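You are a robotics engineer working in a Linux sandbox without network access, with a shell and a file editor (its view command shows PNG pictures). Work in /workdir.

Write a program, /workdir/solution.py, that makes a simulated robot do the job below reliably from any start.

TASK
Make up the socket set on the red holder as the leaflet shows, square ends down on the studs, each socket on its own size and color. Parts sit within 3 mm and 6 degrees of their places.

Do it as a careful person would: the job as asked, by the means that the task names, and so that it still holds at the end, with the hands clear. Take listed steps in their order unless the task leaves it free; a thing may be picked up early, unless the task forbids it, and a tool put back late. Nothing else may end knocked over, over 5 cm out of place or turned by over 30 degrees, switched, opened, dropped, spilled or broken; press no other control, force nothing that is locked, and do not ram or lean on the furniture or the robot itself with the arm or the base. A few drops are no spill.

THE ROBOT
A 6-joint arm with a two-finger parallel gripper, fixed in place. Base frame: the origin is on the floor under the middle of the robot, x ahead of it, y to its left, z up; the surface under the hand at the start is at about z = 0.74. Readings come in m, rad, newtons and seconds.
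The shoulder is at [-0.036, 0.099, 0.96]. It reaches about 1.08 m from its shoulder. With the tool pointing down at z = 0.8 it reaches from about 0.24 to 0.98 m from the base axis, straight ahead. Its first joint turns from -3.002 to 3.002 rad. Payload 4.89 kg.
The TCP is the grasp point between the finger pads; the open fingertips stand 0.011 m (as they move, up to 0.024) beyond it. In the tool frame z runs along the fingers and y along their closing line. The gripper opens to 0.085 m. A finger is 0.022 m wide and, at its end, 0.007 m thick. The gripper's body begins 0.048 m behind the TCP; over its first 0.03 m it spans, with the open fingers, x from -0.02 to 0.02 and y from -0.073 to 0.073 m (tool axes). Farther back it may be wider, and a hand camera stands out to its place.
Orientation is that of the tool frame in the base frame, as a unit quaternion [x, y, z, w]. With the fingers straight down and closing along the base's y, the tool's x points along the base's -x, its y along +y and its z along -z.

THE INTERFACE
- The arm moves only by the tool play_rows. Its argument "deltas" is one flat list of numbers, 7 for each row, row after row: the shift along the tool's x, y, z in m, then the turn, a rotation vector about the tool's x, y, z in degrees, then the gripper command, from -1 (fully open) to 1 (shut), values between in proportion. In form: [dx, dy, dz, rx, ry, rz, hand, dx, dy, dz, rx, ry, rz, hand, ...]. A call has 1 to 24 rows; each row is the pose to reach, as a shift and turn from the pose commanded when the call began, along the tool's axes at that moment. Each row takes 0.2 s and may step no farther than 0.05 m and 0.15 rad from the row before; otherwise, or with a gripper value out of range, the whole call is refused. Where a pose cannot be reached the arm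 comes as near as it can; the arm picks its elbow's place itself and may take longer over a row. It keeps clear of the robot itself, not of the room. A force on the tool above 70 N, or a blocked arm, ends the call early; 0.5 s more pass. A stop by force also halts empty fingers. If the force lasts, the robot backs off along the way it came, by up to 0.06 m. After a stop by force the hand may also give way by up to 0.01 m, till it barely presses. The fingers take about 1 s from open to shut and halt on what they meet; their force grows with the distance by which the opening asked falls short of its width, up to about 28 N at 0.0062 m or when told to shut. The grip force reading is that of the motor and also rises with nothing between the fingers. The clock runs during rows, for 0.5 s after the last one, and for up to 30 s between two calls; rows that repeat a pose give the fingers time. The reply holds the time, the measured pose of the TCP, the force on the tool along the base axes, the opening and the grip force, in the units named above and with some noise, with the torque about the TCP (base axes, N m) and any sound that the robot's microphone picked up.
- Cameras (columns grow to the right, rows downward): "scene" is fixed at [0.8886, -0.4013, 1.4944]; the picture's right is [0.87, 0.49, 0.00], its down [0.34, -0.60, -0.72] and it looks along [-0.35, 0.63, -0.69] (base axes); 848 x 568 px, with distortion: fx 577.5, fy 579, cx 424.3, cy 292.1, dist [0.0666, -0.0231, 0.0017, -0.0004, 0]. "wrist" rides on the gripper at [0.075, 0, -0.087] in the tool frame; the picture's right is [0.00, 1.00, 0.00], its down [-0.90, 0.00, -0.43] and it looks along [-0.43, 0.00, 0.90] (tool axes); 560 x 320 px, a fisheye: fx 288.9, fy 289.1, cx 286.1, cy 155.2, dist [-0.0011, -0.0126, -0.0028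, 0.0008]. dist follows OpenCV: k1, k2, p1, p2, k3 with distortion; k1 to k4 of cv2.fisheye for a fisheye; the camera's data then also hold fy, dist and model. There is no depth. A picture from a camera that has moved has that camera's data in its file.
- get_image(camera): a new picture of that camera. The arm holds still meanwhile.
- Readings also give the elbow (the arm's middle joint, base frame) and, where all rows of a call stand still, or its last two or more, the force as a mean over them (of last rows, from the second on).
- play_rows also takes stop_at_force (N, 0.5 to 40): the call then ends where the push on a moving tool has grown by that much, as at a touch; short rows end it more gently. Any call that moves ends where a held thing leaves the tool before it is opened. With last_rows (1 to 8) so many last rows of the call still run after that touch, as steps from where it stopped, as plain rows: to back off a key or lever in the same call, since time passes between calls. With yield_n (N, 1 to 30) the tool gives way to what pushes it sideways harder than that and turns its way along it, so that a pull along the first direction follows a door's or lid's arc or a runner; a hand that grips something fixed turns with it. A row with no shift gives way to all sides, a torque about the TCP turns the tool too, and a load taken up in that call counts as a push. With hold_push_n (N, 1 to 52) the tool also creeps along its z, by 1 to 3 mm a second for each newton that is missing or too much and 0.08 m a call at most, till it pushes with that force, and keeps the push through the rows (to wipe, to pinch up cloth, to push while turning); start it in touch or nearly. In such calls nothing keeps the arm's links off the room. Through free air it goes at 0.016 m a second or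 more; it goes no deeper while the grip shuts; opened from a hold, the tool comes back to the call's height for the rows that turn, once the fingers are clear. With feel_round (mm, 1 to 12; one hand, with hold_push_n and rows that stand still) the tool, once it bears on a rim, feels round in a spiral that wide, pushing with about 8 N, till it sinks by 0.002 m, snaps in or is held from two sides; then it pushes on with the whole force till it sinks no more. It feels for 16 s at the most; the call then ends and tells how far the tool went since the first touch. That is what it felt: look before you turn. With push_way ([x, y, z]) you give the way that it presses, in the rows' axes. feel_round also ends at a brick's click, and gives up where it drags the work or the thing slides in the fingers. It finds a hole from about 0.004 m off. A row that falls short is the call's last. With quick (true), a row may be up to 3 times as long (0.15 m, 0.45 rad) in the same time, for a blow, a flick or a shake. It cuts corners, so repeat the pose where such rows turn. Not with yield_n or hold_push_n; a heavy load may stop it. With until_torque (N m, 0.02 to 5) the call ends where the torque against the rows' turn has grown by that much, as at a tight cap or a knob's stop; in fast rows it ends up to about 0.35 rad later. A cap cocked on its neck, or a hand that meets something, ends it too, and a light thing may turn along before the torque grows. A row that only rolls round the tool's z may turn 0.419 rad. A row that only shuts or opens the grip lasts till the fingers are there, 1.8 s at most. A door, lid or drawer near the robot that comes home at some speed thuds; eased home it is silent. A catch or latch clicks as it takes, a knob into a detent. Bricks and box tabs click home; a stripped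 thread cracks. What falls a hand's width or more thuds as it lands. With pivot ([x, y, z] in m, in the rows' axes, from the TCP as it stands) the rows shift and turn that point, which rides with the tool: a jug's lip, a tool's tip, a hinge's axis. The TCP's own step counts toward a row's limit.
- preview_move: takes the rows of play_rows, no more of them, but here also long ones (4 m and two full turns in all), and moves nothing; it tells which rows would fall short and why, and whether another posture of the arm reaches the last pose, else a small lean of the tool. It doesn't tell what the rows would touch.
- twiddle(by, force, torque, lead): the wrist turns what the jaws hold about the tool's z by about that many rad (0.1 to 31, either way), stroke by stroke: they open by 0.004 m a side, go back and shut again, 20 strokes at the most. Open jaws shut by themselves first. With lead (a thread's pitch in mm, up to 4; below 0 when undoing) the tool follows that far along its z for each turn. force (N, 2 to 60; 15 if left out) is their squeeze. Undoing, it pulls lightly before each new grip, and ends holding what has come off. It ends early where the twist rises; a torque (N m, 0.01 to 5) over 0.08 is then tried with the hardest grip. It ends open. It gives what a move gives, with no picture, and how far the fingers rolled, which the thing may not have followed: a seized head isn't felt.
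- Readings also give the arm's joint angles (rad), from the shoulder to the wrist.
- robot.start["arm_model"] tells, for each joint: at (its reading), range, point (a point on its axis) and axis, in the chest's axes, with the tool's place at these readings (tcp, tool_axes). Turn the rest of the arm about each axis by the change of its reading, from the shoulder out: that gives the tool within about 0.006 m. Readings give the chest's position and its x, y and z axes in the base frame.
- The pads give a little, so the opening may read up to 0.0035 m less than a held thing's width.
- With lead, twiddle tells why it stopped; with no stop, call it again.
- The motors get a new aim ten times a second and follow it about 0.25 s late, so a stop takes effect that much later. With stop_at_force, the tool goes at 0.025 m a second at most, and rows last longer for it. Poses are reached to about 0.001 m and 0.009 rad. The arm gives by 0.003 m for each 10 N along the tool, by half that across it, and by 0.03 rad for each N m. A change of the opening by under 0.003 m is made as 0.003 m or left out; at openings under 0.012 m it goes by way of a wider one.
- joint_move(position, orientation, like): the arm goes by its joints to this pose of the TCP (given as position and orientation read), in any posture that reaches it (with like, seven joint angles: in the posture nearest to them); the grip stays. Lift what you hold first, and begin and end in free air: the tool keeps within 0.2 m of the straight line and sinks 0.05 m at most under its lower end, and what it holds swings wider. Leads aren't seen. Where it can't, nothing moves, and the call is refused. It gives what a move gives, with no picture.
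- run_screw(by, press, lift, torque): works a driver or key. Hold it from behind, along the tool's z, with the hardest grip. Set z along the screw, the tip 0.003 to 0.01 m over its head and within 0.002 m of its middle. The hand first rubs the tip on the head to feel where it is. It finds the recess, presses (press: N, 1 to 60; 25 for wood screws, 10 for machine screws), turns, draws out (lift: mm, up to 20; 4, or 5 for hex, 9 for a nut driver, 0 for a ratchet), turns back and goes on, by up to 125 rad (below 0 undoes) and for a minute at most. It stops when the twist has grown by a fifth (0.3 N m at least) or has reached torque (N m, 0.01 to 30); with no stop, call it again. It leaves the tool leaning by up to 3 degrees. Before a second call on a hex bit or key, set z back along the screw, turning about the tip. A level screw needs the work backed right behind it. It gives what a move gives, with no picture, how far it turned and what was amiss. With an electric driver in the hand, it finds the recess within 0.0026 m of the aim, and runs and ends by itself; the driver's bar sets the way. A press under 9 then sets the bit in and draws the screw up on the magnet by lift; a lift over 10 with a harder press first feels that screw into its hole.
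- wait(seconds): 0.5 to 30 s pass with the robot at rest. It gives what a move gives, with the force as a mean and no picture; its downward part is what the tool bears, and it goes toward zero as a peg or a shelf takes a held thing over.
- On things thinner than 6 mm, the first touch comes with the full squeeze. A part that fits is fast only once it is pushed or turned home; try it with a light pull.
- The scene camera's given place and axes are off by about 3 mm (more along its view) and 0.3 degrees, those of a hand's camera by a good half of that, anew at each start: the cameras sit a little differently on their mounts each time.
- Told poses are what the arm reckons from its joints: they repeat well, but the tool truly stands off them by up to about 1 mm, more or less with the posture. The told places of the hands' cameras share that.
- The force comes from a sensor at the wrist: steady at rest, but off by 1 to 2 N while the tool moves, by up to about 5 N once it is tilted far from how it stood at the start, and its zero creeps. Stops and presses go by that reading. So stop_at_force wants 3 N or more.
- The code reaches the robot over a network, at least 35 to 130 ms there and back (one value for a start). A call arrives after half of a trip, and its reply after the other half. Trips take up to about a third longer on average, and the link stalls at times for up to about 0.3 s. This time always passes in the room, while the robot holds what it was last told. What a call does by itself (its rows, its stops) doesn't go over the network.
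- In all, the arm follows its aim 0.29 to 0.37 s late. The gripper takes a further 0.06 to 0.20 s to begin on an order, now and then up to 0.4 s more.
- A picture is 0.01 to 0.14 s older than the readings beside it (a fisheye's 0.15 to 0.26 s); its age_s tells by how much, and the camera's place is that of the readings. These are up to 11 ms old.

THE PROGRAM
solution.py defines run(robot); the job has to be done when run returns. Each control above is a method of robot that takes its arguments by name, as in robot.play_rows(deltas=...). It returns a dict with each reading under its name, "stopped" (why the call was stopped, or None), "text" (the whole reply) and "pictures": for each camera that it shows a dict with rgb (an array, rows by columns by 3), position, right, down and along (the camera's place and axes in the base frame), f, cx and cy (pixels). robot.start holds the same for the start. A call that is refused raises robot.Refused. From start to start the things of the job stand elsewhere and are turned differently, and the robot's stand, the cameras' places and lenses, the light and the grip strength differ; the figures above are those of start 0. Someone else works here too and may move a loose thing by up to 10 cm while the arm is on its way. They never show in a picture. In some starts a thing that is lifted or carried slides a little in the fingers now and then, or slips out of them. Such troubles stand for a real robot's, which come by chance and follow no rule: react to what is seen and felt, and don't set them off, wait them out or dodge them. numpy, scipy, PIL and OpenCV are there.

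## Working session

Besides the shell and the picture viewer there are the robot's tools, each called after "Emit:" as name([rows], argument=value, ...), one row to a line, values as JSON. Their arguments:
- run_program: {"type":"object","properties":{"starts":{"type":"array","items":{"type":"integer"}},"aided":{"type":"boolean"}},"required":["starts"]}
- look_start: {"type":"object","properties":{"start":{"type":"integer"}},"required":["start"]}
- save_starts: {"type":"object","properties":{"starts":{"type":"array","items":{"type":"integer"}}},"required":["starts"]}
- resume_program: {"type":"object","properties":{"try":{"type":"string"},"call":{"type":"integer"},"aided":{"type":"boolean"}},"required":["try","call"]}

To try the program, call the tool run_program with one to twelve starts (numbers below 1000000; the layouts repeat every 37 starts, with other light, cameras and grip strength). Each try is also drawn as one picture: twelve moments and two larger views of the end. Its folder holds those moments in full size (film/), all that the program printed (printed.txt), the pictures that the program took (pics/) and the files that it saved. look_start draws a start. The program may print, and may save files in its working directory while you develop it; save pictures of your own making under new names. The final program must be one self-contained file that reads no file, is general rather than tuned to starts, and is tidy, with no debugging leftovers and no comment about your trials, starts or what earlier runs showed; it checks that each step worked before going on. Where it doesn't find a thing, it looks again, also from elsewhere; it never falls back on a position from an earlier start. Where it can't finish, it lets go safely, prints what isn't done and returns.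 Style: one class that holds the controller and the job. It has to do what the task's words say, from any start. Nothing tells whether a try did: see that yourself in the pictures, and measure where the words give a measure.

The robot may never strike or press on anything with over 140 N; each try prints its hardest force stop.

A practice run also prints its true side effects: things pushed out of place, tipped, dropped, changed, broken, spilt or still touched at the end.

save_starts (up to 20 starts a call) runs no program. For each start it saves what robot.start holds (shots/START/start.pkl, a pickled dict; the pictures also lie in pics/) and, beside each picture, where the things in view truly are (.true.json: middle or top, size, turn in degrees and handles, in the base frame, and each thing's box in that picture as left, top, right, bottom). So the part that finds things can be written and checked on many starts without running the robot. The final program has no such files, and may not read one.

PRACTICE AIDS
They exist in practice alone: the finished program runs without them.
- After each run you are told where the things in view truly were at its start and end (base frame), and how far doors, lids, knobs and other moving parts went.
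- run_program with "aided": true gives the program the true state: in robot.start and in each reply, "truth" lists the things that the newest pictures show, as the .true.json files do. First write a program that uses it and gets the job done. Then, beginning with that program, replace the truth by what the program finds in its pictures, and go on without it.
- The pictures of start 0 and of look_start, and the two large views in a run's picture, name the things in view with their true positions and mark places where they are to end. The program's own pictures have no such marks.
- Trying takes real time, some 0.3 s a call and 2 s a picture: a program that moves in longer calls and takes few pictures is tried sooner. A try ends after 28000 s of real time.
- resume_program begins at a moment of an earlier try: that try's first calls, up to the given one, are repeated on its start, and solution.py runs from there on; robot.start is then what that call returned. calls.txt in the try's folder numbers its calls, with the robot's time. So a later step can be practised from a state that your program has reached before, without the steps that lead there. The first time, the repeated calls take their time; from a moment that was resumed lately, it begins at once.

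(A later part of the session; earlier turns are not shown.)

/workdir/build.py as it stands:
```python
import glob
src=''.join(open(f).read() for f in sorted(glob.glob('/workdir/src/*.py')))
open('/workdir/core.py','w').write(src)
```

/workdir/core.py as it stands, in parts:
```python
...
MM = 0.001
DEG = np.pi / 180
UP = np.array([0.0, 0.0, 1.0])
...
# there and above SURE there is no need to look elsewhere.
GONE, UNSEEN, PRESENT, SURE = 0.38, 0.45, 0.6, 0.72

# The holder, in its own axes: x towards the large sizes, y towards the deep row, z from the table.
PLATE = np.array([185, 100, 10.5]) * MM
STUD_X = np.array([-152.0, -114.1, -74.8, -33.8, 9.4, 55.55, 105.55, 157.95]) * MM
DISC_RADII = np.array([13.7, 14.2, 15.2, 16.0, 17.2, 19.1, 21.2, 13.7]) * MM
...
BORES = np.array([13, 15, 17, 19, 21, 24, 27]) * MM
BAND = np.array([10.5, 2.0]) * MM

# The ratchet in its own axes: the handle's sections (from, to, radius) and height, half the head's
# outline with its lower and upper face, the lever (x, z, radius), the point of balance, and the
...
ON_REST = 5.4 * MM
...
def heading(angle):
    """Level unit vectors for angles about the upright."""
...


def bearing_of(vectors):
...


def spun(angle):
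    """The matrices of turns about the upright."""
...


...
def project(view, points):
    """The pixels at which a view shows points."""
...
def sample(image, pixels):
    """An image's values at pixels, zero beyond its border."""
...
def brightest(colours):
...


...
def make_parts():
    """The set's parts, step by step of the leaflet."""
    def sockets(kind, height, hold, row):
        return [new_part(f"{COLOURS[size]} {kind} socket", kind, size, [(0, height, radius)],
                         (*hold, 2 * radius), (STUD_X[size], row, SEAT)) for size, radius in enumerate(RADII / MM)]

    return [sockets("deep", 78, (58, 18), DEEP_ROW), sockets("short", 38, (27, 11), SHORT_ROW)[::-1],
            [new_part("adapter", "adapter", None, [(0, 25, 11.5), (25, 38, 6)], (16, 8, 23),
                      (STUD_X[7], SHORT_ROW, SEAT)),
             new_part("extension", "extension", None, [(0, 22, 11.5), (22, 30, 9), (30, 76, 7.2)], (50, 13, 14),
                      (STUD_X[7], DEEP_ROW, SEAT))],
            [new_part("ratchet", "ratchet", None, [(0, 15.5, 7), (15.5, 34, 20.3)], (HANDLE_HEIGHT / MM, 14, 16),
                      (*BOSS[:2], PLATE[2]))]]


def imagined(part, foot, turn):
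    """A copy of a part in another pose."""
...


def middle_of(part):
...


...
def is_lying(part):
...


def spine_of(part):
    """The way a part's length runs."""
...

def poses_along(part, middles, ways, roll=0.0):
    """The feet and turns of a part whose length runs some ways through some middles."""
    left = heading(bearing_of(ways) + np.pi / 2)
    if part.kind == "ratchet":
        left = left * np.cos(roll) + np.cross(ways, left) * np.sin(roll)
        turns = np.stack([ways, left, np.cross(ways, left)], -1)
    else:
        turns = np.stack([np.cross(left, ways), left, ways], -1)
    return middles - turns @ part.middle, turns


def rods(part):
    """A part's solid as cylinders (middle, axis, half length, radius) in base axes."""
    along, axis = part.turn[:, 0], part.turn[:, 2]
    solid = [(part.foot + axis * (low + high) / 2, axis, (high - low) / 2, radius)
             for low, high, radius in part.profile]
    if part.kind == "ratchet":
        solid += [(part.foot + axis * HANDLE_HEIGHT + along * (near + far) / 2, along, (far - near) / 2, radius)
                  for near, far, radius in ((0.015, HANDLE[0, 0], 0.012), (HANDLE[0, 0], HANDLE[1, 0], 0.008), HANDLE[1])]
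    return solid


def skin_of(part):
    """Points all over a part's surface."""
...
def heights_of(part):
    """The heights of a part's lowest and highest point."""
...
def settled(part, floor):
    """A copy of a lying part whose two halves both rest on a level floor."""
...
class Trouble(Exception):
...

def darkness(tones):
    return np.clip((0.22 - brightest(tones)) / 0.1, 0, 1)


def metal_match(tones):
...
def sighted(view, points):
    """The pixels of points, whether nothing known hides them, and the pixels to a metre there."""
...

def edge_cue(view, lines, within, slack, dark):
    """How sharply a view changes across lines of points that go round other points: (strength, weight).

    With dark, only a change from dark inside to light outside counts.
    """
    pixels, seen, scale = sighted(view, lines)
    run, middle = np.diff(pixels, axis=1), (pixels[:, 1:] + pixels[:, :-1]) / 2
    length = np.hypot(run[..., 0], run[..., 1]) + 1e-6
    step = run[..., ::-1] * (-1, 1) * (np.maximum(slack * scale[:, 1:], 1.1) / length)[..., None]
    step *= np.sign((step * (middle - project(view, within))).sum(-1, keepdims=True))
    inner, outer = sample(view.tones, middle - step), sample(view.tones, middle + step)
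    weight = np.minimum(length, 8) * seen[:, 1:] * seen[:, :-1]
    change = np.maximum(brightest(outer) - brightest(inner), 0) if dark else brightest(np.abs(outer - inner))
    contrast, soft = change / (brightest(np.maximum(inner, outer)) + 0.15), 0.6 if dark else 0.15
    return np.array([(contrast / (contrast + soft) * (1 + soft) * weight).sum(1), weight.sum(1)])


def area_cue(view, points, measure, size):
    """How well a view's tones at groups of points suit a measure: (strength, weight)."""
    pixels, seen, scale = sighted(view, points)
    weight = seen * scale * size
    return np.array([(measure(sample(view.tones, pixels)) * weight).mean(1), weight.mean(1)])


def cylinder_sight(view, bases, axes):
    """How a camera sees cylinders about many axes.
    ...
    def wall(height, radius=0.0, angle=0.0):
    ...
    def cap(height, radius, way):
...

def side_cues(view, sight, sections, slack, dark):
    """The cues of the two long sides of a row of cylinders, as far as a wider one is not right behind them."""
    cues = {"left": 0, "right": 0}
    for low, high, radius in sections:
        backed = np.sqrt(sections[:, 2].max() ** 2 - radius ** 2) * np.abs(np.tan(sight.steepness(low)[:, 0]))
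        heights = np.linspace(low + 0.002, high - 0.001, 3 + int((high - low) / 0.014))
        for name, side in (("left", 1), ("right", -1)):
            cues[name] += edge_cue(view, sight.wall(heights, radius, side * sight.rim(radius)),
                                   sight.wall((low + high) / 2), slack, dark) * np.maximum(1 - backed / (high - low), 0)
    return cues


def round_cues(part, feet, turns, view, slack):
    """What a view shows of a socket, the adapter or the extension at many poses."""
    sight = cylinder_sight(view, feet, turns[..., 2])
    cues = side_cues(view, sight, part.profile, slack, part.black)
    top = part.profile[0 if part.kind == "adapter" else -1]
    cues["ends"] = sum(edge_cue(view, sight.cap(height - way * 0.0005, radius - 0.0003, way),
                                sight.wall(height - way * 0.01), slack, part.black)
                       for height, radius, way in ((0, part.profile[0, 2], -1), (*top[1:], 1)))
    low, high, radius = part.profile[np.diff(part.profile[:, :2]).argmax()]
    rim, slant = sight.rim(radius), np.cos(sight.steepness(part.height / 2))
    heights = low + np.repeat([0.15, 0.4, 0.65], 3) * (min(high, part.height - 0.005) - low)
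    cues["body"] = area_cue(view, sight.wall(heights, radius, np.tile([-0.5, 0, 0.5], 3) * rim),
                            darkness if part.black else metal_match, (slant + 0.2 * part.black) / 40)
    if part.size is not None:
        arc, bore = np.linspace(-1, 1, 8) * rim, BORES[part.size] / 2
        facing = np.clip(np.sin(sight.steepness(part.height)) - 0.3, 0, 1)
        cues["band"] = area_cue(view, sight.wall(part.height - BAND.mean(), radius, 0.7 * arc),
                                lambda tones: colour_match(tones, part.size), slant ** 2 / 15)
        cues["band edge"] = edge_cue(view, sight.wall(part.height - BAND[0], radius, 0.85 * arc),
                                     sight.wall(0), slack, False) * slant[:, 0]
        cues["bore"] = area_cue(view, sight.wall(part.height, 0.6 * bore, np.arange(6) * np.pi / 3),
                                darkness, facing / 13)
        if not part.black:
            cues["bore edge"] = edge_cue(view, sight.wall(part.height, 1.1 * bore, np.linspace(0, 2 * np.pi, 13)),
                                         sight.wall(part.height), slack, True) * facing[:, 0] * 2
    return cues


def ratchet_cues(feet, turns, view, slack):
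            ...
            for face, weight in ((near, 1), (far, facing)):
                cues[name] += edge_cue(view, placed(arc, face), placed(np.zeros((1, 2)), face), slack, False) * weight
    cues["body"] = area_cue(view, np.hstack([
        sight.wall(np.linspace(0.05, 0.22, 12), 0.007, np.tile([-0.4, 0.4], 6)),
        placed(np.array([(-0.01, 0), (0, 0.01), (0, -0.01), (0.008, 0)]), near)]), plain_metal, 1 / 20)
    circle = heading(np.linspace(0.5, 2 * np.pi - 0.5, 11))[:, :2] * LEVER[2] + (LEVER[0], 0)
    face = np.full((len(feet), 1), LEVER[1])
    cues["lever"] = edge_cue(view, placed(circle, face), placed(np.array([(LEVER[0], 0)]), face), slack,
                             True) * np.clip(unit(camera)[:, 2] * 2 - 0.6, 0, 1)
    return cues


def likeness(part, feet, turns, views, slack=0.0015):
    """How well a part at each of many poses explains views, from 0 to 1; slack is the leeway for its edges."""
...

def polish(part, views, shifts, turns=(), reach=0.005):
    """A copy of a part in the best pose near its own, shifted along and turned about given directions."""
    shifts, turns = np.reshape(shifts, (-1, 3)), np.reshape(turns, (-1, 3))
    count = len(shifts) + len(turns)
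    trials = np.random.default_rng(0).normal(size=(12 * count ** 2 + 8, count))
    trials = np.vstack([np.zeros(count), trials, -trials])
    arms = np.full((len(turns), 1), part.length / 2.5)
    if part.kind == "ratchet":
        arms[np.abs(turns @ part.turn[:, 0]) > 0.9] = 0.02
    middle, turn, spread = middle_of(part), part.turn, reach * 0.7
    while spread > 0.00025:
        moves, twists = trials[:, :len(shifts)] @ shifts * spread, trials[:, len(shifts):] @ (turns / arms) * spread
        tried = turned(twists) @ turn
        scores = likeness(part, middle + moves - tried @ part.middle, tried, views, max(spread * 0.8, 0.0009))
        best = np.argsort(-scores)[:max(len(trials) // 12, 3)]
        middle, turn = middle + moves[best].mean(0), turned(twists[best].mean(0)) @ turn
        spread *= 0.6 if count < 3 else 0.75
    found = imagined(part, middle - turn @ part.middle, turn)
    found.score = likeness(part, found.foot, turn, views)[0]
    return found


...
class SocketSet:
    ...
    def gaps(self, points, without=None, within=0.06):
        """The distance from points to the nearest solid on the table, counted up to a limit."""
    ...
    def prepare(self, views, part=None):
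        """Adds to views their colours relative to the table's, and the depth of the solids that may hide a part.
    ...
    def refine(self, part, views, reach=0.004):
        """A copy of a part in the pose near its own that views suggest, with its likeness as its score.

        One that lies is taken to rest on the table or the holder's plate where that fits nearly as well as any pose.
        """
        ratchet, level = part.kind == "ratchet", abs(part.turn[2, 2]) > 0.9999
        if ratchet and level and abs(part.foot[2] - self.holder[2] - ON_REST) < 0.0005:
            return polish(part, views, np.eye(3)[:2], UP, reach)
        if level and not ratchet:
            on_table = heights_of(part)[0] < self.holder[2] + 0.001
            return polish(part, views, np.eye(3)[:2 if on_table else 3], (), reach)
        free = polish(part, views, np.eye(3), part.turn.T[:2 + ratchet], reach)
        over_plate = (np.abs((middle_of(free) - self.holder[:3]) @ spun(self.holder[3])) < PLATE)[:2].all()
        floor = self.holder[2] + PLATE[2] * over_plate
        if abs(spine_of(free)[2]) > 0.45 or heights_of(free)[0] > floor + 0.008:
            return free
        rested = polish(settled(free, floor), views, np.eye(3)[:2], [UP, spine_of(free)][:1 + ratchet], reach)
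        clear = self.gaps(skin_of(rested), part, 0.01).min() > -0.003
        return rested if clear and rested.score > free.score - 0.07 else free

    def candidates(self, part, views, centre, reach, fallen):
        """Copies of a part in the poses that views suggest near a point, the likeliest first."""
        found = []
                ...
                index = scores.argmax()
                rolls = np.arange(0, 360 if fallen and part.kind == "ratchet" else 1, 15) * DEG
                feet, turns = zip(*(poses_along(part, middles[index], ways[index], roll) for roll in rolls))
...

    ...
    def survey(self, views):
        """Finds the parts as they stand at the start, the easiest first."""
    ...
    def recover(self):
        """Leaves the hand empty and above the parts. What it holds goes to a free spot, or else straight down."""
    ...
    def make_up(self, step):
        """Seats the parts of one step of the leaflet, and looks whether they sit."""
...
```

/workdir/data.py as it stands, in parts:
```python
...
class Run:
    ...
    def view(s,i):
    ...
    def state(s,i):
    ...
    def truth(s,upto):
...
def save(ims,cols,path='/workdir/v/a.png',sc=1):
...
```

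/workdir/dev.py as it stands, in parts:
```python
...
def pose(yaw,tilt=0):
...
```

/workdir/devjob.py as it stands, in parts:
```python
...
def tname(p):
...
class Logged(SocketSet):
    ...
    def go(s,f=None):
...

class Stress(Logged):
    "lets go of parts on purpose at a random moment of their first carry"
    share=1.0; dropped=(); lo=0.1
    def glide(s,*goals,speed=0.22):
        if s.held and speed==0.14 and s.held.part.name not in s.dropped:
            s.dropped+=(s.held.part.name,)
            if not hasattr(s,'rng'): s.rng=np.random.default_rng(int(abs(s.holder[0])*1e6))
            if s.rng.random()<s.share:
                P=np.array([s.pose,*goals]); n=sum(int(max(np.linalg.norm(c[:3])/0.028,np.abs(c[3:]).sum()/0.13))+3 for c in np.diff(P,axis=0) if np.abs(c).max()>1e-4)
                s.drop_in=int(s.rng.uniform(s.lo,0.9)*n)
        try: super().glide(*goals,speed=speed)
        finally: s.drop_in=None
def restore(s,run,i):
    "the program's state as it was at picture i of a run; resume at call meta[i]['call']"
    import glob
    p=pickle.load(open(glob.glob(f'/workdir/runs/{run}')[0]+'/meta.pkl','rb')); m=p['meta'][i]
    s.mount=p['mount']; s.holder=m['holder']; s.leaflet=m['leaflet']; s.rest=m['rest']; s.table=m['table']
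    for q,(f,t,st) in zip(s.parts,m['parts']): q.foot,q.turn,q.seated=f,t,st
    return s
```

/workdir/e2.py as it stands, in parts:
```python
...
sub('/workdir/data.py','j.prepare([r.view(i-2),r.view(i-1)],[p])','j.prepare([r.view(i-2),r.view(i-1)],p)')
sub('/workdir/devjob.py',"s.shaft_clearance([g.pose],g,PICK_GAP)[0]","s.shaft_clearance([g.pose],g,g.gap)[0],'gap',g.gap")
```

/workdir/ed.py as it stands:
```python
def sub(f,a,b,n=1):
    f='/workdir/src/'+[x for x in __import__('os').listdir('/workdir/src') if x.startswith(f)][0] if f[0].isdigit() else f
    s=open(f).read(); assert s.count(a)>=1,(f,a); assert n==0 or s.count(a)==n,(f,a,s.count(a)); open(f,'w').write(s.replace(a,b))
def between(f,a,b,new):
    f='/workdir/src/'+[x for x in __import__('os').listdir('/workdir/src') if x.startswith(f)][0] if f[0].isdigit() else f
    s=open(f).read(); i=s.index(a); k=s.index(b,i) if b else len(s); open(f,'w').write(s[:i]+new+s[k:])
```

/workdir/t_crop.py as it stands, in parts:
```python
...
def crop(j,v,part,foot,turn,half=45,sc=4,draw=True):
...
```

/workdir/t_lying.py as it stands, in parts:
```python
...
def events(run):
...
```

```bash
cd /workdir; cat > e3.py <<'E'
from ed import *
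between('15','def edge_cue(','def area_cue(','''def edge_cue(view, lines, within, slack, dark=None):
    """How sharply a view changes across lines of points that go round other points: (strength, weight).

    A change that goes on outside is a shadow's and does not count. With dark, the contrast that is
    to be expected, only a change from dark inside to light outside counts.
    """
    pixels, seen, scale = sighted(view, lines)
    run, middle = np.diff(pixels, axis=1), (pixels[:, 1:] + pixels[:, :-1]) / 2
    length = np.hypot(run[..., 0], run[..., 1]) + 1e-6
    step = run[..., ::-1] * (-1, 1) * (np.maximum(slack * scale[:, 1:], 1.1) / length)[..., None]
    step *= np.sign((step * (middle - project(view, within))).sum(-1, keepdims=True))
    inner, outer = sample(view.tones, middle - step), sample(view.tones, middle + step)
    weight = np.minimum(length, 8) * seen[:, 1:] * seen[:, :-1]
    if dark is None:
        onward = np.maximum((sample(view.tones, middle + 3 * step) - outer) * np.sign(outer - inner), 0)
        change, soft = brightest(np.abs(outer - inner) - onward), SOFT
    else:
        change, soft = brightest(outer) - brightest(inner), dark
    contrast = np.maximum(change, 0) / (brightest(np.maximum(inner, outer)) + 0.15)
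    return np.array([(contrast / (contrast + soft) * (1 + soft) * weight).sum(1), weight.sum(1)])


''')
sub('15','def darkness(tones):','SOFT=0.1\ndef darkness(tones):')
sub('15','def side_cues(view, sight, sections, slack, dark):','def side_cues(view, sight, sections, slack, dark=None):')
sub('15',', slack, False)',', slack)',0)
sub('15',"sight.wall(part.height), slack, True)","sight.wall(part.height), slack, 0.6)")
sub('15',"""                             True) * np.clip""","""                             0.6) * np.clip""")
sub('15',"""    cues = side_cues(view, sight, part.profile, slack, part.black)
""","""    lying = 1 - np.abs(turns[:, 2, 2:])
    dark = 0.6 - 0.35 * lying if part.black else None
    cues = side_cues(view, sight, part.profile, slack, dark)
""")
sub('15',"sight.wall(height - way * 0.01), slack, part.black)","sight.wall(height - way * 0.01), slack, dark)")
sub('15',"darkness if part.black else metal_match, (slant","(lambda tones: darkness(tones / (1 + 0.7 * lying[..., None]))) if part.black else metal_match,\n                            (slant")
sub('15','''def polish(part, views, shifts, turns=(), reach=0.005):
    """A copy of a part in the best pose near its own, shifted along and turned about given directions."""
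''','''def polish(part, views, shifts, turns=(), reach=0.005, sinking=None):
    """A copy of a part in the best pose near its own, shifted along and turned about given directions.

    sinking tells how deep groups of points lie in other things, which counts against a pose.
    """
''')
sub('15','''        best = np.argsort(-scores)''','''        if sinking:
            scores -= np.maximum(sinking((middle + moves)[:, None] + skin @ tried.transpose(0, 2, 1)) - 0.002, 0) / 0.02
        best = np.argsort(-scores)''')
sub('15','''    while spread > 0.00025:''','''    skin = ((skin_of(part) - middle) @ turn)[::5]
    while spread > 0.00025:''')
between('45','        free = polish(part','    def candidates(','''
        def sinking(points):
            return -np.minimum(self.gaps(points, part, 0), points[..., 2] - self.holder[2]).min(-1)

        free = polish(part, views, np.eye(3), part.turn.T[:2 + ratchet], reach, sinking)
        over_plate = (np.abs((middle_of(free) - self.holder[:3]) @ spun(self.holder[3])) < PLATE)[:2].all()
        floor = self.holder[2] + PLATE[2] * over_plate
        if abs(spine_of(free)[2]) > 0.45 or heights_of(free)[0] > floor + 0.008:
            return free
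        rested = polish(settled(free, floor), views, np.eye(3)[:2], [UP, spine_of(free)][:1 + ratchet], reach)
        return rested if sinking(skin_of(rested)) < 0.003 and rested.score > free.score - 0.07 else free

''')
E
python e3.py; python build.py; time python t_bench.py
```

```text
deep False 84 score [0.65 0.84 0.88] err [1.3 2.3 3.2] ang [0. 0. 0.]
deep True 23 score [0.66 0.69 0.75] err [1.2 2.2 2.4] ang [0. 0. 2.]
short False 81 score [0.73 0.76 0.8 ] err [1.  2.2 3. ] ang [0. 0. 0.]
short True 32 score [0.68 0.71 0.79] err [1.6 2.5 2.9] ang [0. 3. 4.]
adapter False 10 score [0.72 0.74 0.78] err [1.5 2.5 3.1] ang [0. 0. 2.]
adapter True 1 score [0.71 0.71 0.71] err [1.2 1.2 1.2] ang [0. 0. 0.]
extension False 9 score [0.57 0.59 0.62] err [0. 0. 0.] ang [0. 0. 0.]
[('7', 243, 0.67, 3.2, 0), ('7', 390, 0.6, 0.0, 0), ('8', 473, 0.62, 0.0, 0), ('9', 511, 0.57, 0.0, 0), ('5', 65, 0.62, 0.0, 0), ('6', 73, 0.61, 0.0, 0)]
real	0m27.753s
user	0m52.475s
sys	0m0.381s
```

```bash
cd /workdir; cat > t_e.py <<'E'
from t_crop import *
ims=[]
for run,i,rev in (('016_start7',390,0),('016_start9',511,0),('015_start5',65,0),('016_start8',481,0),('016_start8',481,1)):
    r=Run(run); j=r.state(i); p=j.parts[15]; vs=j.prepare([r.view(i),r.view(i+1)],p)
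    if rev: p=imagined(p,*poses_along(p,middle_of(p),-p.turn[:,2]))
    f=j.refine(j.refine(p,vs),vs); likeness(f,f.foot,f.turn,vs); print(run,i,round(f.score,2),' '.join(f'{k}:{x[0]:.2f}' for k,x in likeness.terms.items()))
    for v in vs:
        im=crop(j,v,f,f.foot,f.turn,half=70,sc=2.2,draw=False); m=project(v,middle_of(f)); s=cylinder_sight(v,f.foot[None],f.turn[None,:,2])
        for lo,hi,rad in f.profile:
            for side in (1,-1):
                for q in (project(v,s.wall(np.linspace(lo,hi,4),rad,side*s.rim(rad)))[0]-m+69.5)*2.2+0.6: cv2.circle(im,(int(q[0]),int(q[1])),1,(255,0,0),-1)
        ims.append(im)
save(ims[:6]+ims[8:],4)
E
python t_e.py
```

```text
016_start7 390 0.59 left:0.41 right:0.53 ends:0.61 body:0.94
016_start9 511 0.57 left:0.52 right:0.43 ends:0.49 body:0.94
015_start5 65 0.62 left:0.52 right:0.66 ends:0.46 body:0.94
016_start8 481 0.53 left:0.27 right:0.70 ends:0.41 body:0.95
016_start8 481 0.67 left:0.72 right:0.65 ends:0.46 body:0.96
```

View /workdir/v/a.png

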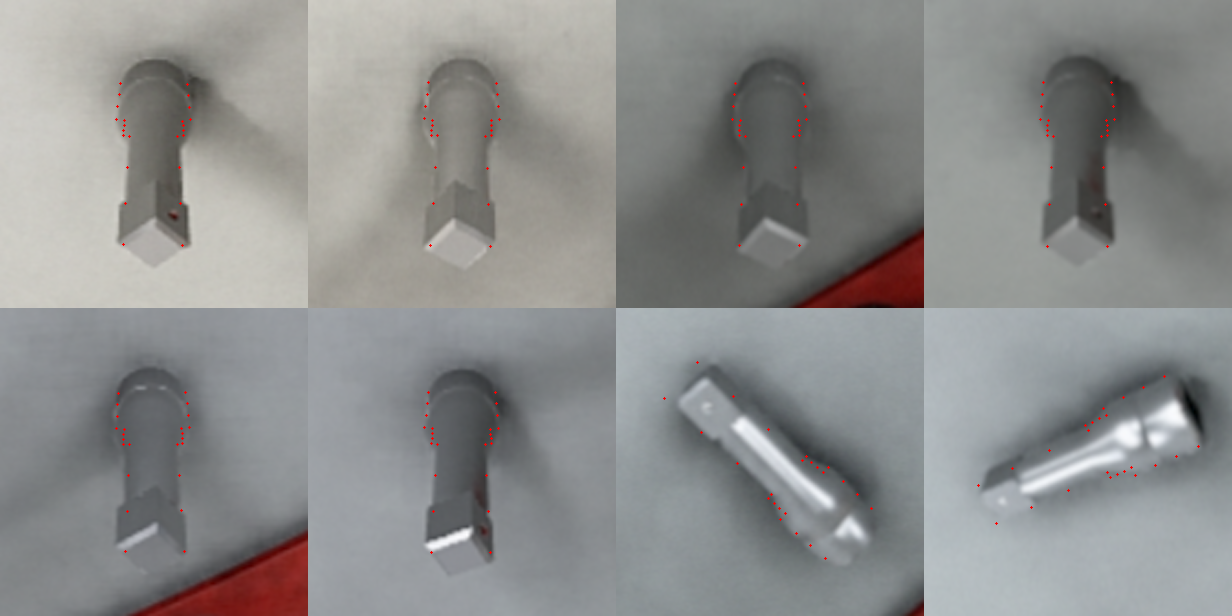

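```bash
cd /workdir; cat > e4.py <<'E'
from ed import *
sub('10',"[(0, 22, 11.5), (22, 30, 9), (30, 76, 7.2)]","[(0, 22, 11.5), (22, 31, 9.3), (31, 61, 7), (61, 76, 7.5)]")
sub('15','SOFT=0.1\n','')
sub('15','def edge_cue(view, lines, within, slack, dark=None):','def edge_cue(view, lines, within, slack, soft=0.1, dark=False):')
sub('15','''    A change that goes on outside is a shadow's and does not count. With dark, the contrast that is
    to be expected, only a change from dark inside to light outside counts.
''','''    soft is the contrast that counts half. With dark, only a change from dark inside to light outside
    counts; otherwise any does, as far as it does not go on outside like a shadow's.
''')
between('15','    if dark is None:','    contrast = np.maximum(change','''    if dark:
        change = brightest(outer) - brightest(inner)
    else:
        onward = np.maximum((sample(view.tones, middle + 3 * step) - outer) * np.sign(outer - inner), 0)
        change = brightest(np.abs(outer - inner) - onward)
''')
sub('15','def side_cues(view, sight, sections, slack, dark=None):','def side_cues(view, sight, sections, slack, *look):')
sub('15','/ 2), slack, dark) * np','/ 2), slack, *look) * np')
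sub('15',', slack, 0.6)',', slack, 0.6, True)'); sub('15','   0.6) * np.clip','   0.6, True) * np.clip')
sub('15',"""    dark = 0.6 - 0.35 * lying if part.black else None
    cues = side_cues(view, sight, part.profile, slack, dark)
""","""    look = (0.6 - 0.35 * lying, True) if part.black else (0.05 if part.kind == "extension" else 0.1, False)
    cues = side_cues(view, sight, part.profile[::2] if part.kind == "extension" else part.profile, slack, *look)
""")
sub('15',"sight.wall(height - way * 0.01), slack, dark)","sight.wall(height - way * 0.01), slack, *look)")
E
python e4.py; python build.py; cat > t_e2.py <<'E'
from t_lying import *
for run in ('016_start7','016_start8','016_start9','016_start10','015_start3','015_start4','015_start5','015_start6'):
    r=Run(run); last=None
    for i,name in events(run):
        if name not in ('extension','adapter') or i+1>=len(r.meta): continue
        j=r.state(i); p=[q for q in j.parts if q.name==name][0]
        if last is not None and np.linalg.norm(last-middle_of(p))<0.01: continue
        last=middle_of(p); vs=j.prepare([r.view(i),r.view(i+1)],p)
        f=j.refine(j.refine(p,vs),vs); rev=j.refine(imagined(p,*poses_along(p,middle_of(f),-f.turn[:,2])),vs)
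        off=[j.refine(imagined(p,p.foot+heading(a)*0.045,p.turn),vs).score for a in (0,2,4)] if not is_lying(p) else []
        print(run[6:],i,name[:3],'z',round(middle_of(f)[2]/MM-740),'az',f.turn[2,2].round(1),round(f.score,2),'rev',round(rev.score,2),'off',np.round(off,2))
E
python t_e2.py
```

```text
art7 342 ada z 19 az 1.0 0.79 rev 0.55 off [0.05 0.07 0.06]
art7 385 ada z 11 az -0.0 0.71 rev 0.68 off []
art7 390 ext z 38 az 1.0 0.71 rev 0.57 off [0.43 0.35 0.28]
art7 398 ext z 65 az 0.2 0.63 rev 0.6 off []
art7 422 ext z 55 az -0.4 0.59 rev 0.33 off []
art7 452 ext z 53 az 0.1 0.47 rev 0.6 off []
art8 427 ada z 19 az 1.0 0.78 rev 0.54 off [0.05 0.06 0.06]
art8 470 ada z 32 az 1.0 0.75 rev 0.74 off [0.45 0.09 0.28]
art8 473 ext z 38 az 1.0 0.62 rev 0.55 off [0.32 0.4  0.32]
art8 481 ext z 10 az -0.1 0.64 rev 0.81 off []
art8 503 ext z 59 az -0.1 0.57 rev 0.57 off []
art8 535 ext z 60 az -0.1 0.52 rev 0.64 off []
art9 436 ada z 19 az 1.0 0.75 rev 0.54 off [0.07 0.09 0.07]
art9 511 ext z 38 az 1.0 0.69 rev 0.54 off [0.33 0.38 0.29]
art9 513 ext z 38 az 1.0 0.83 rev 0.51 off [0.29 0.29 0.39]
art10 287 ada z 19 az 1.0 0.79 rev 0.54 off [0.05 0.06 0.06]
art10 373 ada z 31 az 1.0 0.74 rev 0.61 off [0.32 0.28 0.34]
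art10 376 ext z 38 az 1.0 0.76 rev 0.61 off [0.34 0.4  0.4 ]
art10 398 ext z 23 az -0.1 0.61 rev 0.6 off []
art3 68 ada z 19 az 1.0 0.78 rev 0.54 off [0.05 0.06 0.06]
art3 71 ext z 38 az 1.0 0.79 rev 0.59 off [0.36 0.35 0.36]
art3 86 ext z 28 az 0.0 0.67 rev 0.69 off []
art3 96 ext z 43 az -0.0 0.58 rev 0.48 off []
art4 80 ada z 19 az 1.0 0.73 rev 0.51 off [0.14 0.06 0.08]
art4 83 ext z 38 az 1.0 0.83 rev 0.57 off [0.3  0.51 0.45]
art5 62 ada z 19 az 1.0 0.78 rev 0.52 off [0.05 0.08 0.06]
art5 65 ext z 38 az 1.0 0.67 rev 0.62 off [0.3  0.38 0.28]
art6 70 ada z 19 az 1.0 0.83 rev 0.56 off [0.06 0.09 0.06]
art6 73 ext z 38 az 1.0 0.66 rev 0.59 off [0.33 0.44 0.32]
```

```bash
cd /workdir; cat > e5.py <<'E'
from ed import *
between('15','def round_cues(','    low, high, radius = part.profile[np.diff','''def square_cue(part, feet, turns, view, slack):
    """The cue of those edges of the square on top of a part that face the camera."""
    (low, high, _), normals = part.profile[-1], heading(np.arange(4) * np.pi / 2)
    corners = (normals + np.roll(normals, 1, 0)) * SQUARE / 2
    edges = np.linspace(np.vstack([corners, corners]) + UP * high,
                        np.vstack([np.roll(corners, -1, 0) + UP * high, corners + UP * low]), 3, axis=1)
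    camera = np.einsum("ni,nij->nj", view.position - feet, turns)
    facing = camera @ normals.T > SQUARE / 2
    shown = np.hstack([facing | (camera[:, 2:] > high), facing | np.roll(facing, 1, 1)])
    lines = (feet[:, None] + edges.reshape(-1, 3) @ turns.transpose(0, 2, 1)).reshape(-1, 3, 3)
    middles = np.repeat(feet + turns[..., 2] * (high - 0.002), 8, 0)[:, None]
    return (edge_cue(view, lines, middles, slack, FAINT).reshape(2, -1, 8) * shown).sum(-1)


def round_cues(part, feet, turns, view, slack):
    """What a view shows of a socket, the adapter or the extension at many poses."""
    sight, lying = cylinder_sight(view, feet, turns[..., 2]), 1 - np.abs(turns[:, 2, 2:])
    extension = part.kind == "extension"
    look = (0.6 - 0.35 * lying, True) if part.black else (FAINT if extension else 0.1, False)

    def finish(tones):
        return darkness(tones / (1 + 0.7 * lying[..., None])) if part.black else metal_match(tones)

    def end_cue(height, radius, way):
        return edge_cue(view, sight.cap(height - way * 0.0005, radius - 0.0003, way),
                        sight.wall(height - way * 0.01), slack, *look)

    cues = side_cues(view, sight, part.profile[::1 + extension], slack, *look)
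    cues["ends"] = end_cue(0, part.profile[0, 2], -1) + end_cue(*part.profile[0, 1:], 1) * (not extension)
    if extension:
        cues["square"] = square_cue(part, feet, turns, view, slack)
    if part.kind == "adapter":
        cues["square"] = area_cue(view, sight.wall(part.height - np.array([0.002, 0.004, 0.007])), finish, 1 / 80)
''')
sub('15',"(lambda tones: darkness(tones / (1 + 0.7 * lying[..., None]))) if part.black else metal_match,\n                            (slant","finish, (slant")
sub('00','BAND = np.array([10.5, 2.0]) * MM\n','BAND = np.array([10.5, 2.0]) * MM\nSQUARE = 12.7 * MM\n')
sub('00','GONE, UNSEEN, PRESENT, SURE = 0.38, 0.45, 0.6, 0.72\n','GONE, UNSEEN, PRESENT, SURE = 0.38, 0.45, 0.6, 0.72\n\n# The contrast of the edges of the extension, which mirrors the table.\nFAINT = 0.05\n')
sub('15','''    arms = np.full((len(turns), 1), part.length / 2.5)
    if part.kind == "ratchet":
        arms[np.abs(turns @ part.turn[:, 0]) > 0.9] = 0.02
''','''    arms = np.where(np.abs(turns @ spine_of(part)) > 0.9, 0.02 if part.kind == "ratchet" else 0.007,
                    part.length / 2.5)[:, None]
''')
between('10','def poses_along(','def rods(','''def poses_along(part, middles, ways, roll=0.0):
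    """The feet and turns of a part whose length runs some ways through some middles."""
    left = heading(bearing_of(ways) + np.pi / 2)
    left = left * np.cos(roll) + np.cross(ways, left) * np.sin(roll)
    up = np.cross(ways, left)
    turns = np.stack([ways, left, up] if part.kind == "ratchet" else [-up, left, ways], -1)
    return middles - turns @ part.middle, turns


''')
between('45','        ratchet, level = part.kind','    def candidates(','''
        def sinking(points):
            return -np.minimum(self.gaps(points, part, 0), points[..., 2] - self.holder[2]).min(-1)

        def rolling(copy):
            return [spine_of(copy)] * (part.size is None and not part.black)

        ratchet, level = part.kind == "ratchet", abs(part.turn[2, 2]) > 0.9999
        if ratchet and level and abs(part.foot[2] - self.holder[2] - ON_REST) < 0.0005:
            return polish(part, views, np.eye(3)[:2], UP, reach)
        if level and not ratchet:
            if heights_of(part)[0] < self.holder[2] + 0.001:
                return polish(part, views, np.eye(3)[:2], rolling(part), reach)
            return polish(part, views, np.eye(3), rolling(part), reach, sinking)
        free = polish(part, views, np.eye(3), [*part.turn.T[int(ratchet):2 + ratchet], *rolling(part)], reach, sinking)
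        over_plate = (np.abs((middle_of(free) - self.holder[:3]) @ spun(self.holder[3])) < PLATE)[:2].all()
        floor = self.holder[2] + PLATE[2] * over_plate
        if abs(spine_of(free)[2]) > 0.45 or heights_of(free)[0] > floor + 0.008:
            return free
        rested = settled(free, floor)
        rested = polish(rested, views, np.eye(3)[:2], [UP, *rolling(rested)], reach)
        return rested if sinking(skin_of(rested)) < 0.003 and rested.score > free.score - 0.07 else free

''')
sub('45','''rolls = np.arange(0, 360 if fallen and part.kind == "ratchet" else 1, 15) * DEG''','''rolls = np.arange(0, {"ratchet": 360 if fallen else 1, "extension": 90}.get(part.kind, 1), 15) * DEG''')
E
python e5.py; python build.py; python t_e2.py
```

```text
art7 342 ada z 19 az 1.0 0.76 rev 0.61 off [0.06 0.06 0.06]
art7 385 ada z 11 az -0.0 0.74 rev 0.64 off []
art7 390 ext z 38 az 1.0 0.7 rev 0.55 off [0.38 0.31 0.29]
art7 398 ext z 66 az 0.2 0.56 rev 0.59 off []
art7 422 ext z 56 az -0.3 0.44 rev 0.41 off []
art7 452 ext z 52 az 0.2 0.47 rev 0.56 off []
art8 427 ada z 19 az 1.0 0.74 rev 0.6 off [0.05 0.06 0.06]
art8 470 ada z 32 az 1.0 0.66 rev 0.58 off [0.45 0.09 0.2 ]
art8 473 ext z 38 az 1.0 0.64 rev 0.51 off [0.31 0.41 0.28]
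art8 481 ext z 10 az -0.1 0.62 rev 0.77 off []
art8 503 ext z 60 az -0.1 0.61 rev 0.57 off []
art8 535 ext z 61 az -0.1 0.52 rev 0.66 off []
art9 436 ada z 19 az 1.0 0.76 rev 0.6 off [0.07 0.09 0.06]
art9 511 ext z 38 az 1.0 0.71 rev 0.51 off [0.36 0.38 0.24]
art9 513 ext z 38 az 1.0 0.78 rev 0.5 off [0.26 0.32 0.36]
art10 287 ada z 19 az 1.0 0.74 rev 0.6 off [0.05 0.06 0.06]
art10 373 ada z 29 az 1.0 0.75 rev 0.65 off [0.34 0.27 0.41]
art10 376 ext z 38 az 1.0 0.8 rev 0.59 off [0.32 0.37 0.42]
art10 398 ext z 23 az 0.0 0.56 rev 0.56 off []
art3 68 ada z 19 az 1.0 0.72 rev 0.6 off [0.05 0.06 0.06]
art3 71 ext z 38 az 1.0 0.77 rev 0.53 off [0.34 0.34 0.37]
art3 86 ext z 29 az 0.1 0.7 rev 0.72 off []
art3 96 ext z 45 az 0.0 0.55 rev 0.52 off []
art4 80 ada z 19 az 1.0 0.58 rev 0.58 off [0.22 0.06 0.07]
art4 83 ext z 38 az 1.0 0.8 rev 0.58 off [0.3  0.49 0.39]
art5 62 ada z 19 az 1.0 0.76 rev 0.58 off [0.05 0.08 0.06]
art5 65 ext z 38 az 1.0 0.66 rev 0.59 off [0.28 0.4  0.29]
art6 70 ada z 19 az 1.0 0.77 rev 0.62 off [0.06 0.08 0.06]
art6 73 ext z 38 az 1.0 0.69 rev 0.56 off [0.31 0.44 0.28]
```

```bash
cd /workdir; cat > t_e.py <<'E'
from t_crop import *
ims=[]
for run,i,rev,k in (('016_start8',473,0,15),('015_start5',65,0,15),('015_start6',73,0,15),('016_start8',481,1,15),('015_start3',86,0,15),('015_start4',80,0,14)):
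    r=Run(run); j=r.state(i); p=j.parts[k]; vs=j.prepare([r.view(i),r.view(i+1)],p)
    if rev: p=imagined(p,*poses_along(p,middle_of(p),-p.turn[:,2]))
    f=j.refine(j.refine(p,vs),vs); likeness(f,f.foot,f.turn,vs); print(run,i,round(f.score,2),' '.join(f'{k}:{x[0]:.2f}' for k,x in likeness.terms.items()))
    for v in vs:
        im=crop(j,v,f,f.foot,f.turn,half=70,sc=2.0,draw=False); m=project(v,middle_of(f)); s=cylinder_sight(v,f.foot[None],f.turn[None,:,2])
        pts=[s.wall(np.linspace(lo,hi,4),rad,side*s.rim(rad))[0] for lo,hi,rad in f.profile[::2] for side in (1,-1)]+[s.cap(0.0005,0.0112,-1)[0]]
        pts+=[f.foot+np.array([(a*SQUARE/2,b*SQUARE/2,z) for a in (1,-1) for b in (1,-1) for z in f.profile[-1,:2]])@f.turn.T]
        for q in (project(v,np.vstack(pts))-m+69.5)*2+0.5: cv2.circle(im,(int(round(q[0])),int(round(q[1]))),1,(255,0,0),-1)
        ims.append(im)
        if k==14: print(sample(v.tones,project(v,s.wall(f.height-np.array([0.002,0.004,0.007]))[0])).max(-1))
save(ims,4)
E
python t_e.py
```

```text
016_start8 473 0.64 left:0.55 right:0.46 ends:0.66 square:0.67 body:0.94
015_start5 65 0.66 left:0.51 right:0.66 ends:0.65 square:0.60 body:0.94
015_start6 73 0.69 left:0.61 right:0.60 ends:0.74 square:0.62 body:0.94
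016_start8 481 0.77 left:0.79 right:0.86 ends:0.65 square:0.66 body:0.96
015_start3 86 0.7 left:0.85 right:0.45 ends:0.66 square:0.87 body:0.74
015_start4 80 0.58 left:0.69 right:0.71 ends:0.72 square:0.23 body:0.79
[0.201 0.245 0.291]
[0.382 0.31  0.1  ]
```

View /workdir/v/a.png

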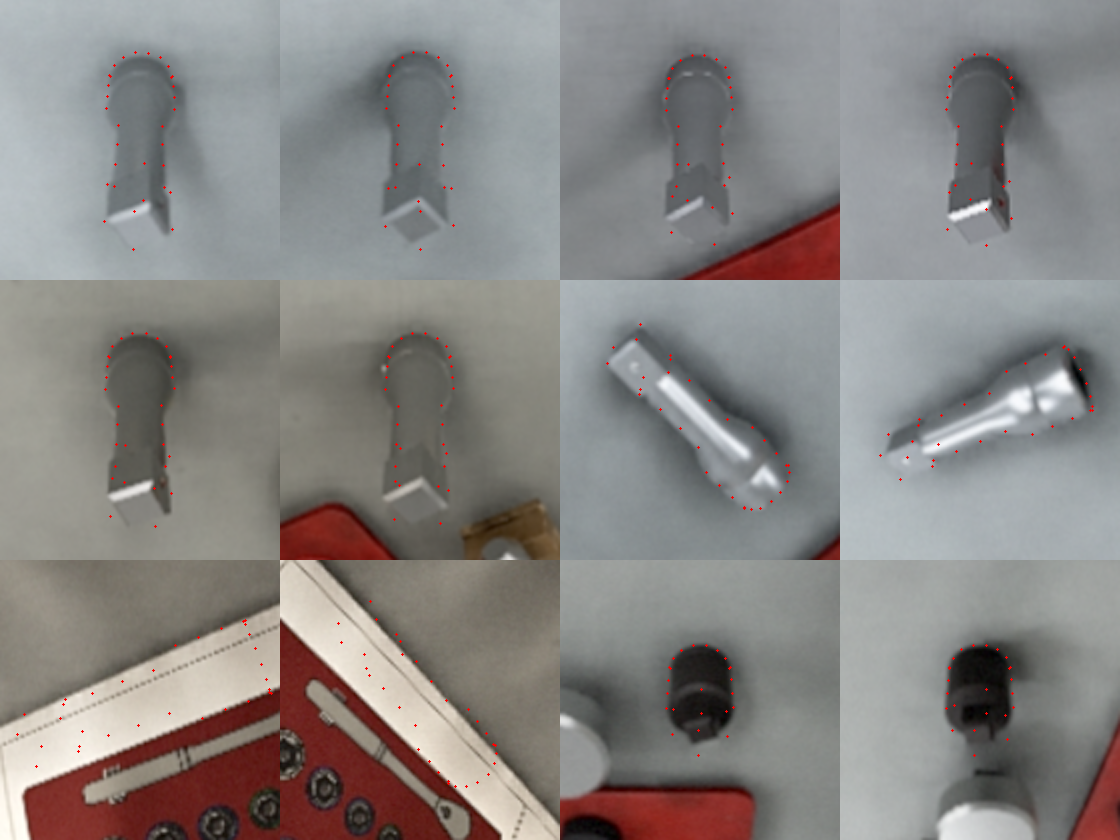

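```bash
cd /workdir; cat > t_e3.py <<'E'
from t_lying import *
import core
cases=[]
for run,i,rev in (('016_start8',473,0),('015_start5',65,0),('015_start6',73,0),('016_start8',481,1),('016_start7',390,0),('016_start9',511,0),('016_start10',376,0),('015_start4',83,0)):
    r=Run(run); j=r.state(i); p=j.parts[15]; vs=j.prepare([r.view(i),r.view(i+1)],p)
    if rev: p=imagined(p,*poses_along(p,middle_of(p),-p.turn[:,2]))
    cases.append((j,vs,j.refine(j.refine(p,vs),vs)))
def ev(x):
    core.SQUARE=x[0]*MM; out=[]
    for j,vs,p in cases:
        p.profile=np.array([(0,x[5],x[4]),(x[5],31,9.3),(31,x[2],x[3]),(x[2],x[1],7.5)])*MM
        f=polish(p,vs,np.eye(3)[:2],[spine_of(p)],0.0012); out.append(likeness(f,f.foot,f.turn,vs,0.001)[0])
    return np.array(out)
x=[12.7,76,61,7,11.5,22]
for k,vals in ((0,(11,11.5,12,12.7)),(1,(74.5,75.2,76,76.7)),(2,(59,61,63)),(3,(6.4,6.7,7,7.3)),(4,(10.8,11.1,11.5,11.8)),(5,(20.5,22,25)),(0,(11,11.5,12,12.7))):
    res=[]
    for v in vals: x[k]=v; res.append(ev(x).mean())
    x[k]=vals[int(np.argmax(res))]; print(k,vals,np.round(res,3))
print(x,ev(x))
E
python t_e3.py
```

```text
0 (11, 11.5, 12, 12.7) [0.688 0.698 0.703 0.707]
1 (74.5, 75.2, 76, 76.7) [0.725 0.723 0.707 0.701]
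2 (59, 61, 63) [0.722 0.725 0.725]
3 (6.4, 6.7, 7, 7.3) [0.656 0.681 0.725 0.743]
4 (10.8, 11.1, 11.5, 11.8) [0.67  0.7   0.743 0.752]
5 (20.5, 22, 25) [0.751 0.752 0.748]
0 (11, 11.5, 12, 12.7) [0.703 0.73  0.742 0.752]
[12.7, 74.5, 63, 7.3, 11.8, 22] [0.731 0.724 0.733 0.768 0.749 0.715 0.792 0.806]
```

```bash
cd /workdir; python - <<'E'
from ed import *
sub('10',"(31, 61, 7), (61, 76, 7.5)]","(31, 62, 7), (62, 75, 7.5)]")
sub('15',"    inner, outer = sample(view.tones, middle - step), sample(view.tones, middle + step)\n","    middle = middle + step * (0 if dark else SHIFT)\n    inner, outer = sample(view.tones, middle - step), sample(view.tones, middle + step)\n")
sub('15',"def darkness(tones):","import os\nSHIFT=float(os.environ.get('SHIFT',0.3))\ndef darkness(tones):")
sub('15',"""sight.wall(part.height - np.array([0.002, 0.004, 0.007])), finish, 1 / 80)""","""sight.wall(part.height - np.array([0.003, 0.005, 0.008])),
                                  lambda tones: darkness(tones / 2), 1 / 80)""")
sub('15','''    def finish(tones):
        return darkness(tones / (1 + 0.7 * lying[..., None])) if part.black else metal_match(tones)

''','')
sub('15',"finish, (slant","(lambda tones: darkness(tones / (1 + 0.7 * lying[..., None]))) if part.black else metal_match,\n                            (slant")
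E
python build.py; for s in 0 0.3 0.55; do echo $s; SHIFT=$s python t_bench.py | grep -v "^deep"; done
```

```text
0
short False 81 score [0.73 0.76 0.8 ] err [1.  2.2 3. ] ang [0. 0. 0.]
short True 32 score [0.68 0.71 0.79] err [1.6 2.5 2.9] ang [0. 3. 4.]
adapter False 10 score [0.74 0.75 0.8 ] err [1.2 2.5 3.1] ang [0. 0. 2.]
adapter True 1 score [0.75 0.75 0.75] err [1.2 1.2 1.2] ang [0. 0. 0.]
extension False 9 score [0.68 0.69 0.73] err [0. 0. 0.] ang [0. 0. 0.]
[]
0.3
short False 81 score [0.73 0.75 0.79] err [1.  2.2 3.1] ang [0. 0. 0.]
short True 32 score [0.65 0.69 0.79] err [1.5 2.6 2.9] ang [0. 2. 3.]
adapter False 10 score [0.74 0.75 0.8 ] err [1.2 2.5 3.1] ang [0. 0. 2.]
adapter True 1 score [0.75 0.75 0.75] err [1.2 1.2 1.2] ang [0. 0. 0.]
extension False 9 score [0.71 0.71 0.75] err [0. 0. 0.] ang [0. 0. 0.]
[]
0.55
short False 81 score [0.72 0.74 0.78] err [1.1 2.1 3.2] ang [0. 0. 0.]
short True 32 score [0.64 0.67 0.77] err [1.4 2.4 2.8] ang [0. 2. 3.]
adapter False 10 score [0.74 0.75 0.8 ] err [1.2 2.5 3.1] ang [0. 0. 2.]
adapter True 1 score [0.75 0.75 0.75] err [1.2 1.2 1.2] ang [0. 0. 0.]
extension False 9 score [0.67 0.68 0.72] err [0. 0. 0.] ang [0. 0. 0.]
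[]
```

```bash
cd /workdir; python - <<'E'
from ed import *
sub('10',"[(0, 22, 11.5), (22, 31, 9.3), (31, 62, 7), (62, 75, 7.5)]","[(0, 22, 11.7), (22, 31, 9.3), (31, 62, 7.25), (62, 75, 7.5)]")
sub('15',"    middle = middle + step * (0 if dark else SHIFT)\n","")
sub('15',"import os\nSHIFT=float(os.environ.get('SHIFT',0.3))\n","")
E
python build.py; cat > t_sv.py <<'E'
"the survey again, on a run's first pictures"
from data import *
import sys,time
from multiprocessing import Pool
def one(run):
    r=Run(run); n=next(i for i,m in enumerate(r.meta) if m['stage']!='start'); j=r.state(n); j.rest=None
    for p in j.parts: p.foot=None; p.turn=np.eye(3)
    vs=[r.view(i) for i in range(n-12,n)]; j.views_round=lambda *a:[]; out=[]
    j.note=lambda *w: out.append(w); t0=time.time(); j.survey(vs); T=r.truth(n-1)
    s=run[6:]+f' {time.time()-t0:.0f}s'
    low=[]
    for w in out:
        p=[q for q in j.parts if q.name==w[1]][0]; t=T.get(tname(p)); sc=[float(x) for x in w[2]]
        e=np.linalg.norm(t['centre']-middle_of(p))/MM if t and p.foot is not None and p.kind!='ratchet' else 0
        if p.size is None or sc[0]<0.7 or e>3.5 or sc[1]>0.55: s+=f' | {p.name[:10]} {sc[:2] if p.kind!="ratchet" else sc[0]} e{e:.0f}'
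    return s
if __name__=='__main__': print('\n'.join(Pool(2).map(one,sys.argv[1:] or ['016_start7','016_start8','016_start9','016_start10','015_start3','015_start4','015_start5','015_start6'])))
E
python t_sv.py
```

```text
art7 43s | green deep [0.77, 0.69] e1 | blue deep  [0.83, 0.66] e1 | ratchet 0.75 e0 | white deep [0.83, 0.79] e1 | white shor [0.8, 0.7] e0 | adapter [0.78, 0.45] e1 | extension [0.79, 0.55] e0
art8 43s | orange dee [0.81, 0.75] e2 | yellow dee [0.8, 0.75] e3 | blue deep  [0.8, 0.73] e2 | purple sho [0.68, 0.32] e2 | blue short [0.61, 0.31] e2 | green shor [0.67, 0.34] e2 | ratchet 0.72 e0 | white deep [0.82, 0.73] e2 | white shor [0.75, 0.62] e3 | adapter [0.76, 0.45] e2 | extension [0.79, 0.63] e0
art9 41s | orange dee [0.78, 0.73] e1 | blue deep  [0.81, 0.76] e2 | purple sho [0.61, 0.34] e1 | green shor [0.69, 0.41] e0 | red short  [0.69, 0.5] e1 | ratchet 0.75 e0 | white shor [0.74, 0.57] e1 | adapter [0.77, 0.7] e1 | extension [0.77, 0.46] e0
art10 48s | ratchet 0.74 e0 | white shor [0.81, 0.78] e1 | adapter [0.76, 0.44] e1 | extension [0.86, 0.59] e0
art3 43s | orange dee [0.86, 0.72] e1 | yellow dee [0.87, 0.82] e1 | purple sho [0.8, 0.63] e2 | ratchet 0.76 e0 | adapter [0.76, 0.45] e1 | extension [0.83, 0.7] e0
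art4 46s | red deep s [0.77, 0.75] e1 | orange dee [0.79, 0.7] e1 | purple sho [0.66, 0.31] e0 | green shor [0.69, 0.33] e2 | red short  [0.67, 0.48] e1 | ratchet 0.73 e0 | white deep [0.81, 0.71] e0 | white shor [0.74, 0.68] e1 | adapter [0.71, 0.45] e1 | extension [0.78, 0.47] e0
art5 47s | purple sho [0.76, 0.31] e4 | ratchet 0.77 e0 | white shor [0.75, 0.73] e3 | adapter [0.8, 0.45] e3 | extension [0.83, 0.49] e0
art6 36s | yellow dee [0.84, 0.63] e1 | green deep [0.68, 0.62] e1 | blue deep  [0.83, 0.73] e1 | purple dee [0.82, 0.74] e2 | ratchet 0.77 e0 | white deep [0.81, 0.62] e2 | white shor [0.8, 0.62] e1 | adapter [0.8, 0.45] e2 | extension [0.85, 0.57] e0
```

```bash
cd /workdir; python - <<'E'
from ed import *
sub('15',"slack, soft=0.1, dark=False","slack, soft=0.08, dark=False"); sub('15',"FAINT if extension else 0.1","FAINT if extension else 0.08")
between('/workdir/devjob.py','class Stress(','def restore(','''class Stress(Logged):
    "lets go of parts on purpose at a random moment of their carry to the seat"
    share=1.0; dropped=(); lo=0.1; times=1; seed=0; arm=False; kinds=('deep','short','adapter','extension','ratchet')
    def seat(s,yaw):
        p=s.held.part; s.arm=p.kind in s.kinds and s.dropped.count(p.name)<s.times
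        try: super().seat(yaw)
        finally: s.arm=False
    def glide(s,*goals,speed=0.22):
        if s.held and speed==0.14 and s.arm:
            s.dropped+=(s.held.part.name,); s.arm=False
            if not hasattr(s,'rng'): s.rng=np.random.default_rng(int(abs(s.holder[0])*1e6)+s.seed)
            if s.rng.random()<s.share:
                P=np.array([s.pose,*goals]); n=sum(int(max(np.linalg.norm(c[:3])/0.028,np.abs(c[3:]).sum()/0.13))+3 for c in np.diff(P,axis=0) if np.abs(c).max()>1e-4)
                s.drop_in=int(s.rng.uniform(s.lo,0.9)*n); s.held.part.misses=1
        try: super().glide(*goals,speed=speed)
        finally: s.drop_in=None
    def rest_of_work(s):
        for step in s.steps+[s.parts]:
            if not all(p.seated for p in step): s.make_up(step)
        s.recover(); print('not seated',[p.name for p in s.parts if not p.seated])
''')
E
python build.py; python - <<'E'
from t_lying import *
for run in ('015_start3','015_start4','015_start5','015_start6'):
    i=next(i for i,n in events(run) if n=='adapter'); print(run,i,Run(run).meta[i]['call'])
E
cat > solution.py <<'E'
import sys
sys.path.insert(0, '/workdir')
from devjob import *
def run(robot):
    s=restore(Stress(robot),'015_start5',62); s.times=3
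    s.go(s.rest_of_work)
E
```

```text
015_start3 68 351
015_start4 80 405
015_start5 62 354
015_start6 70 364
```

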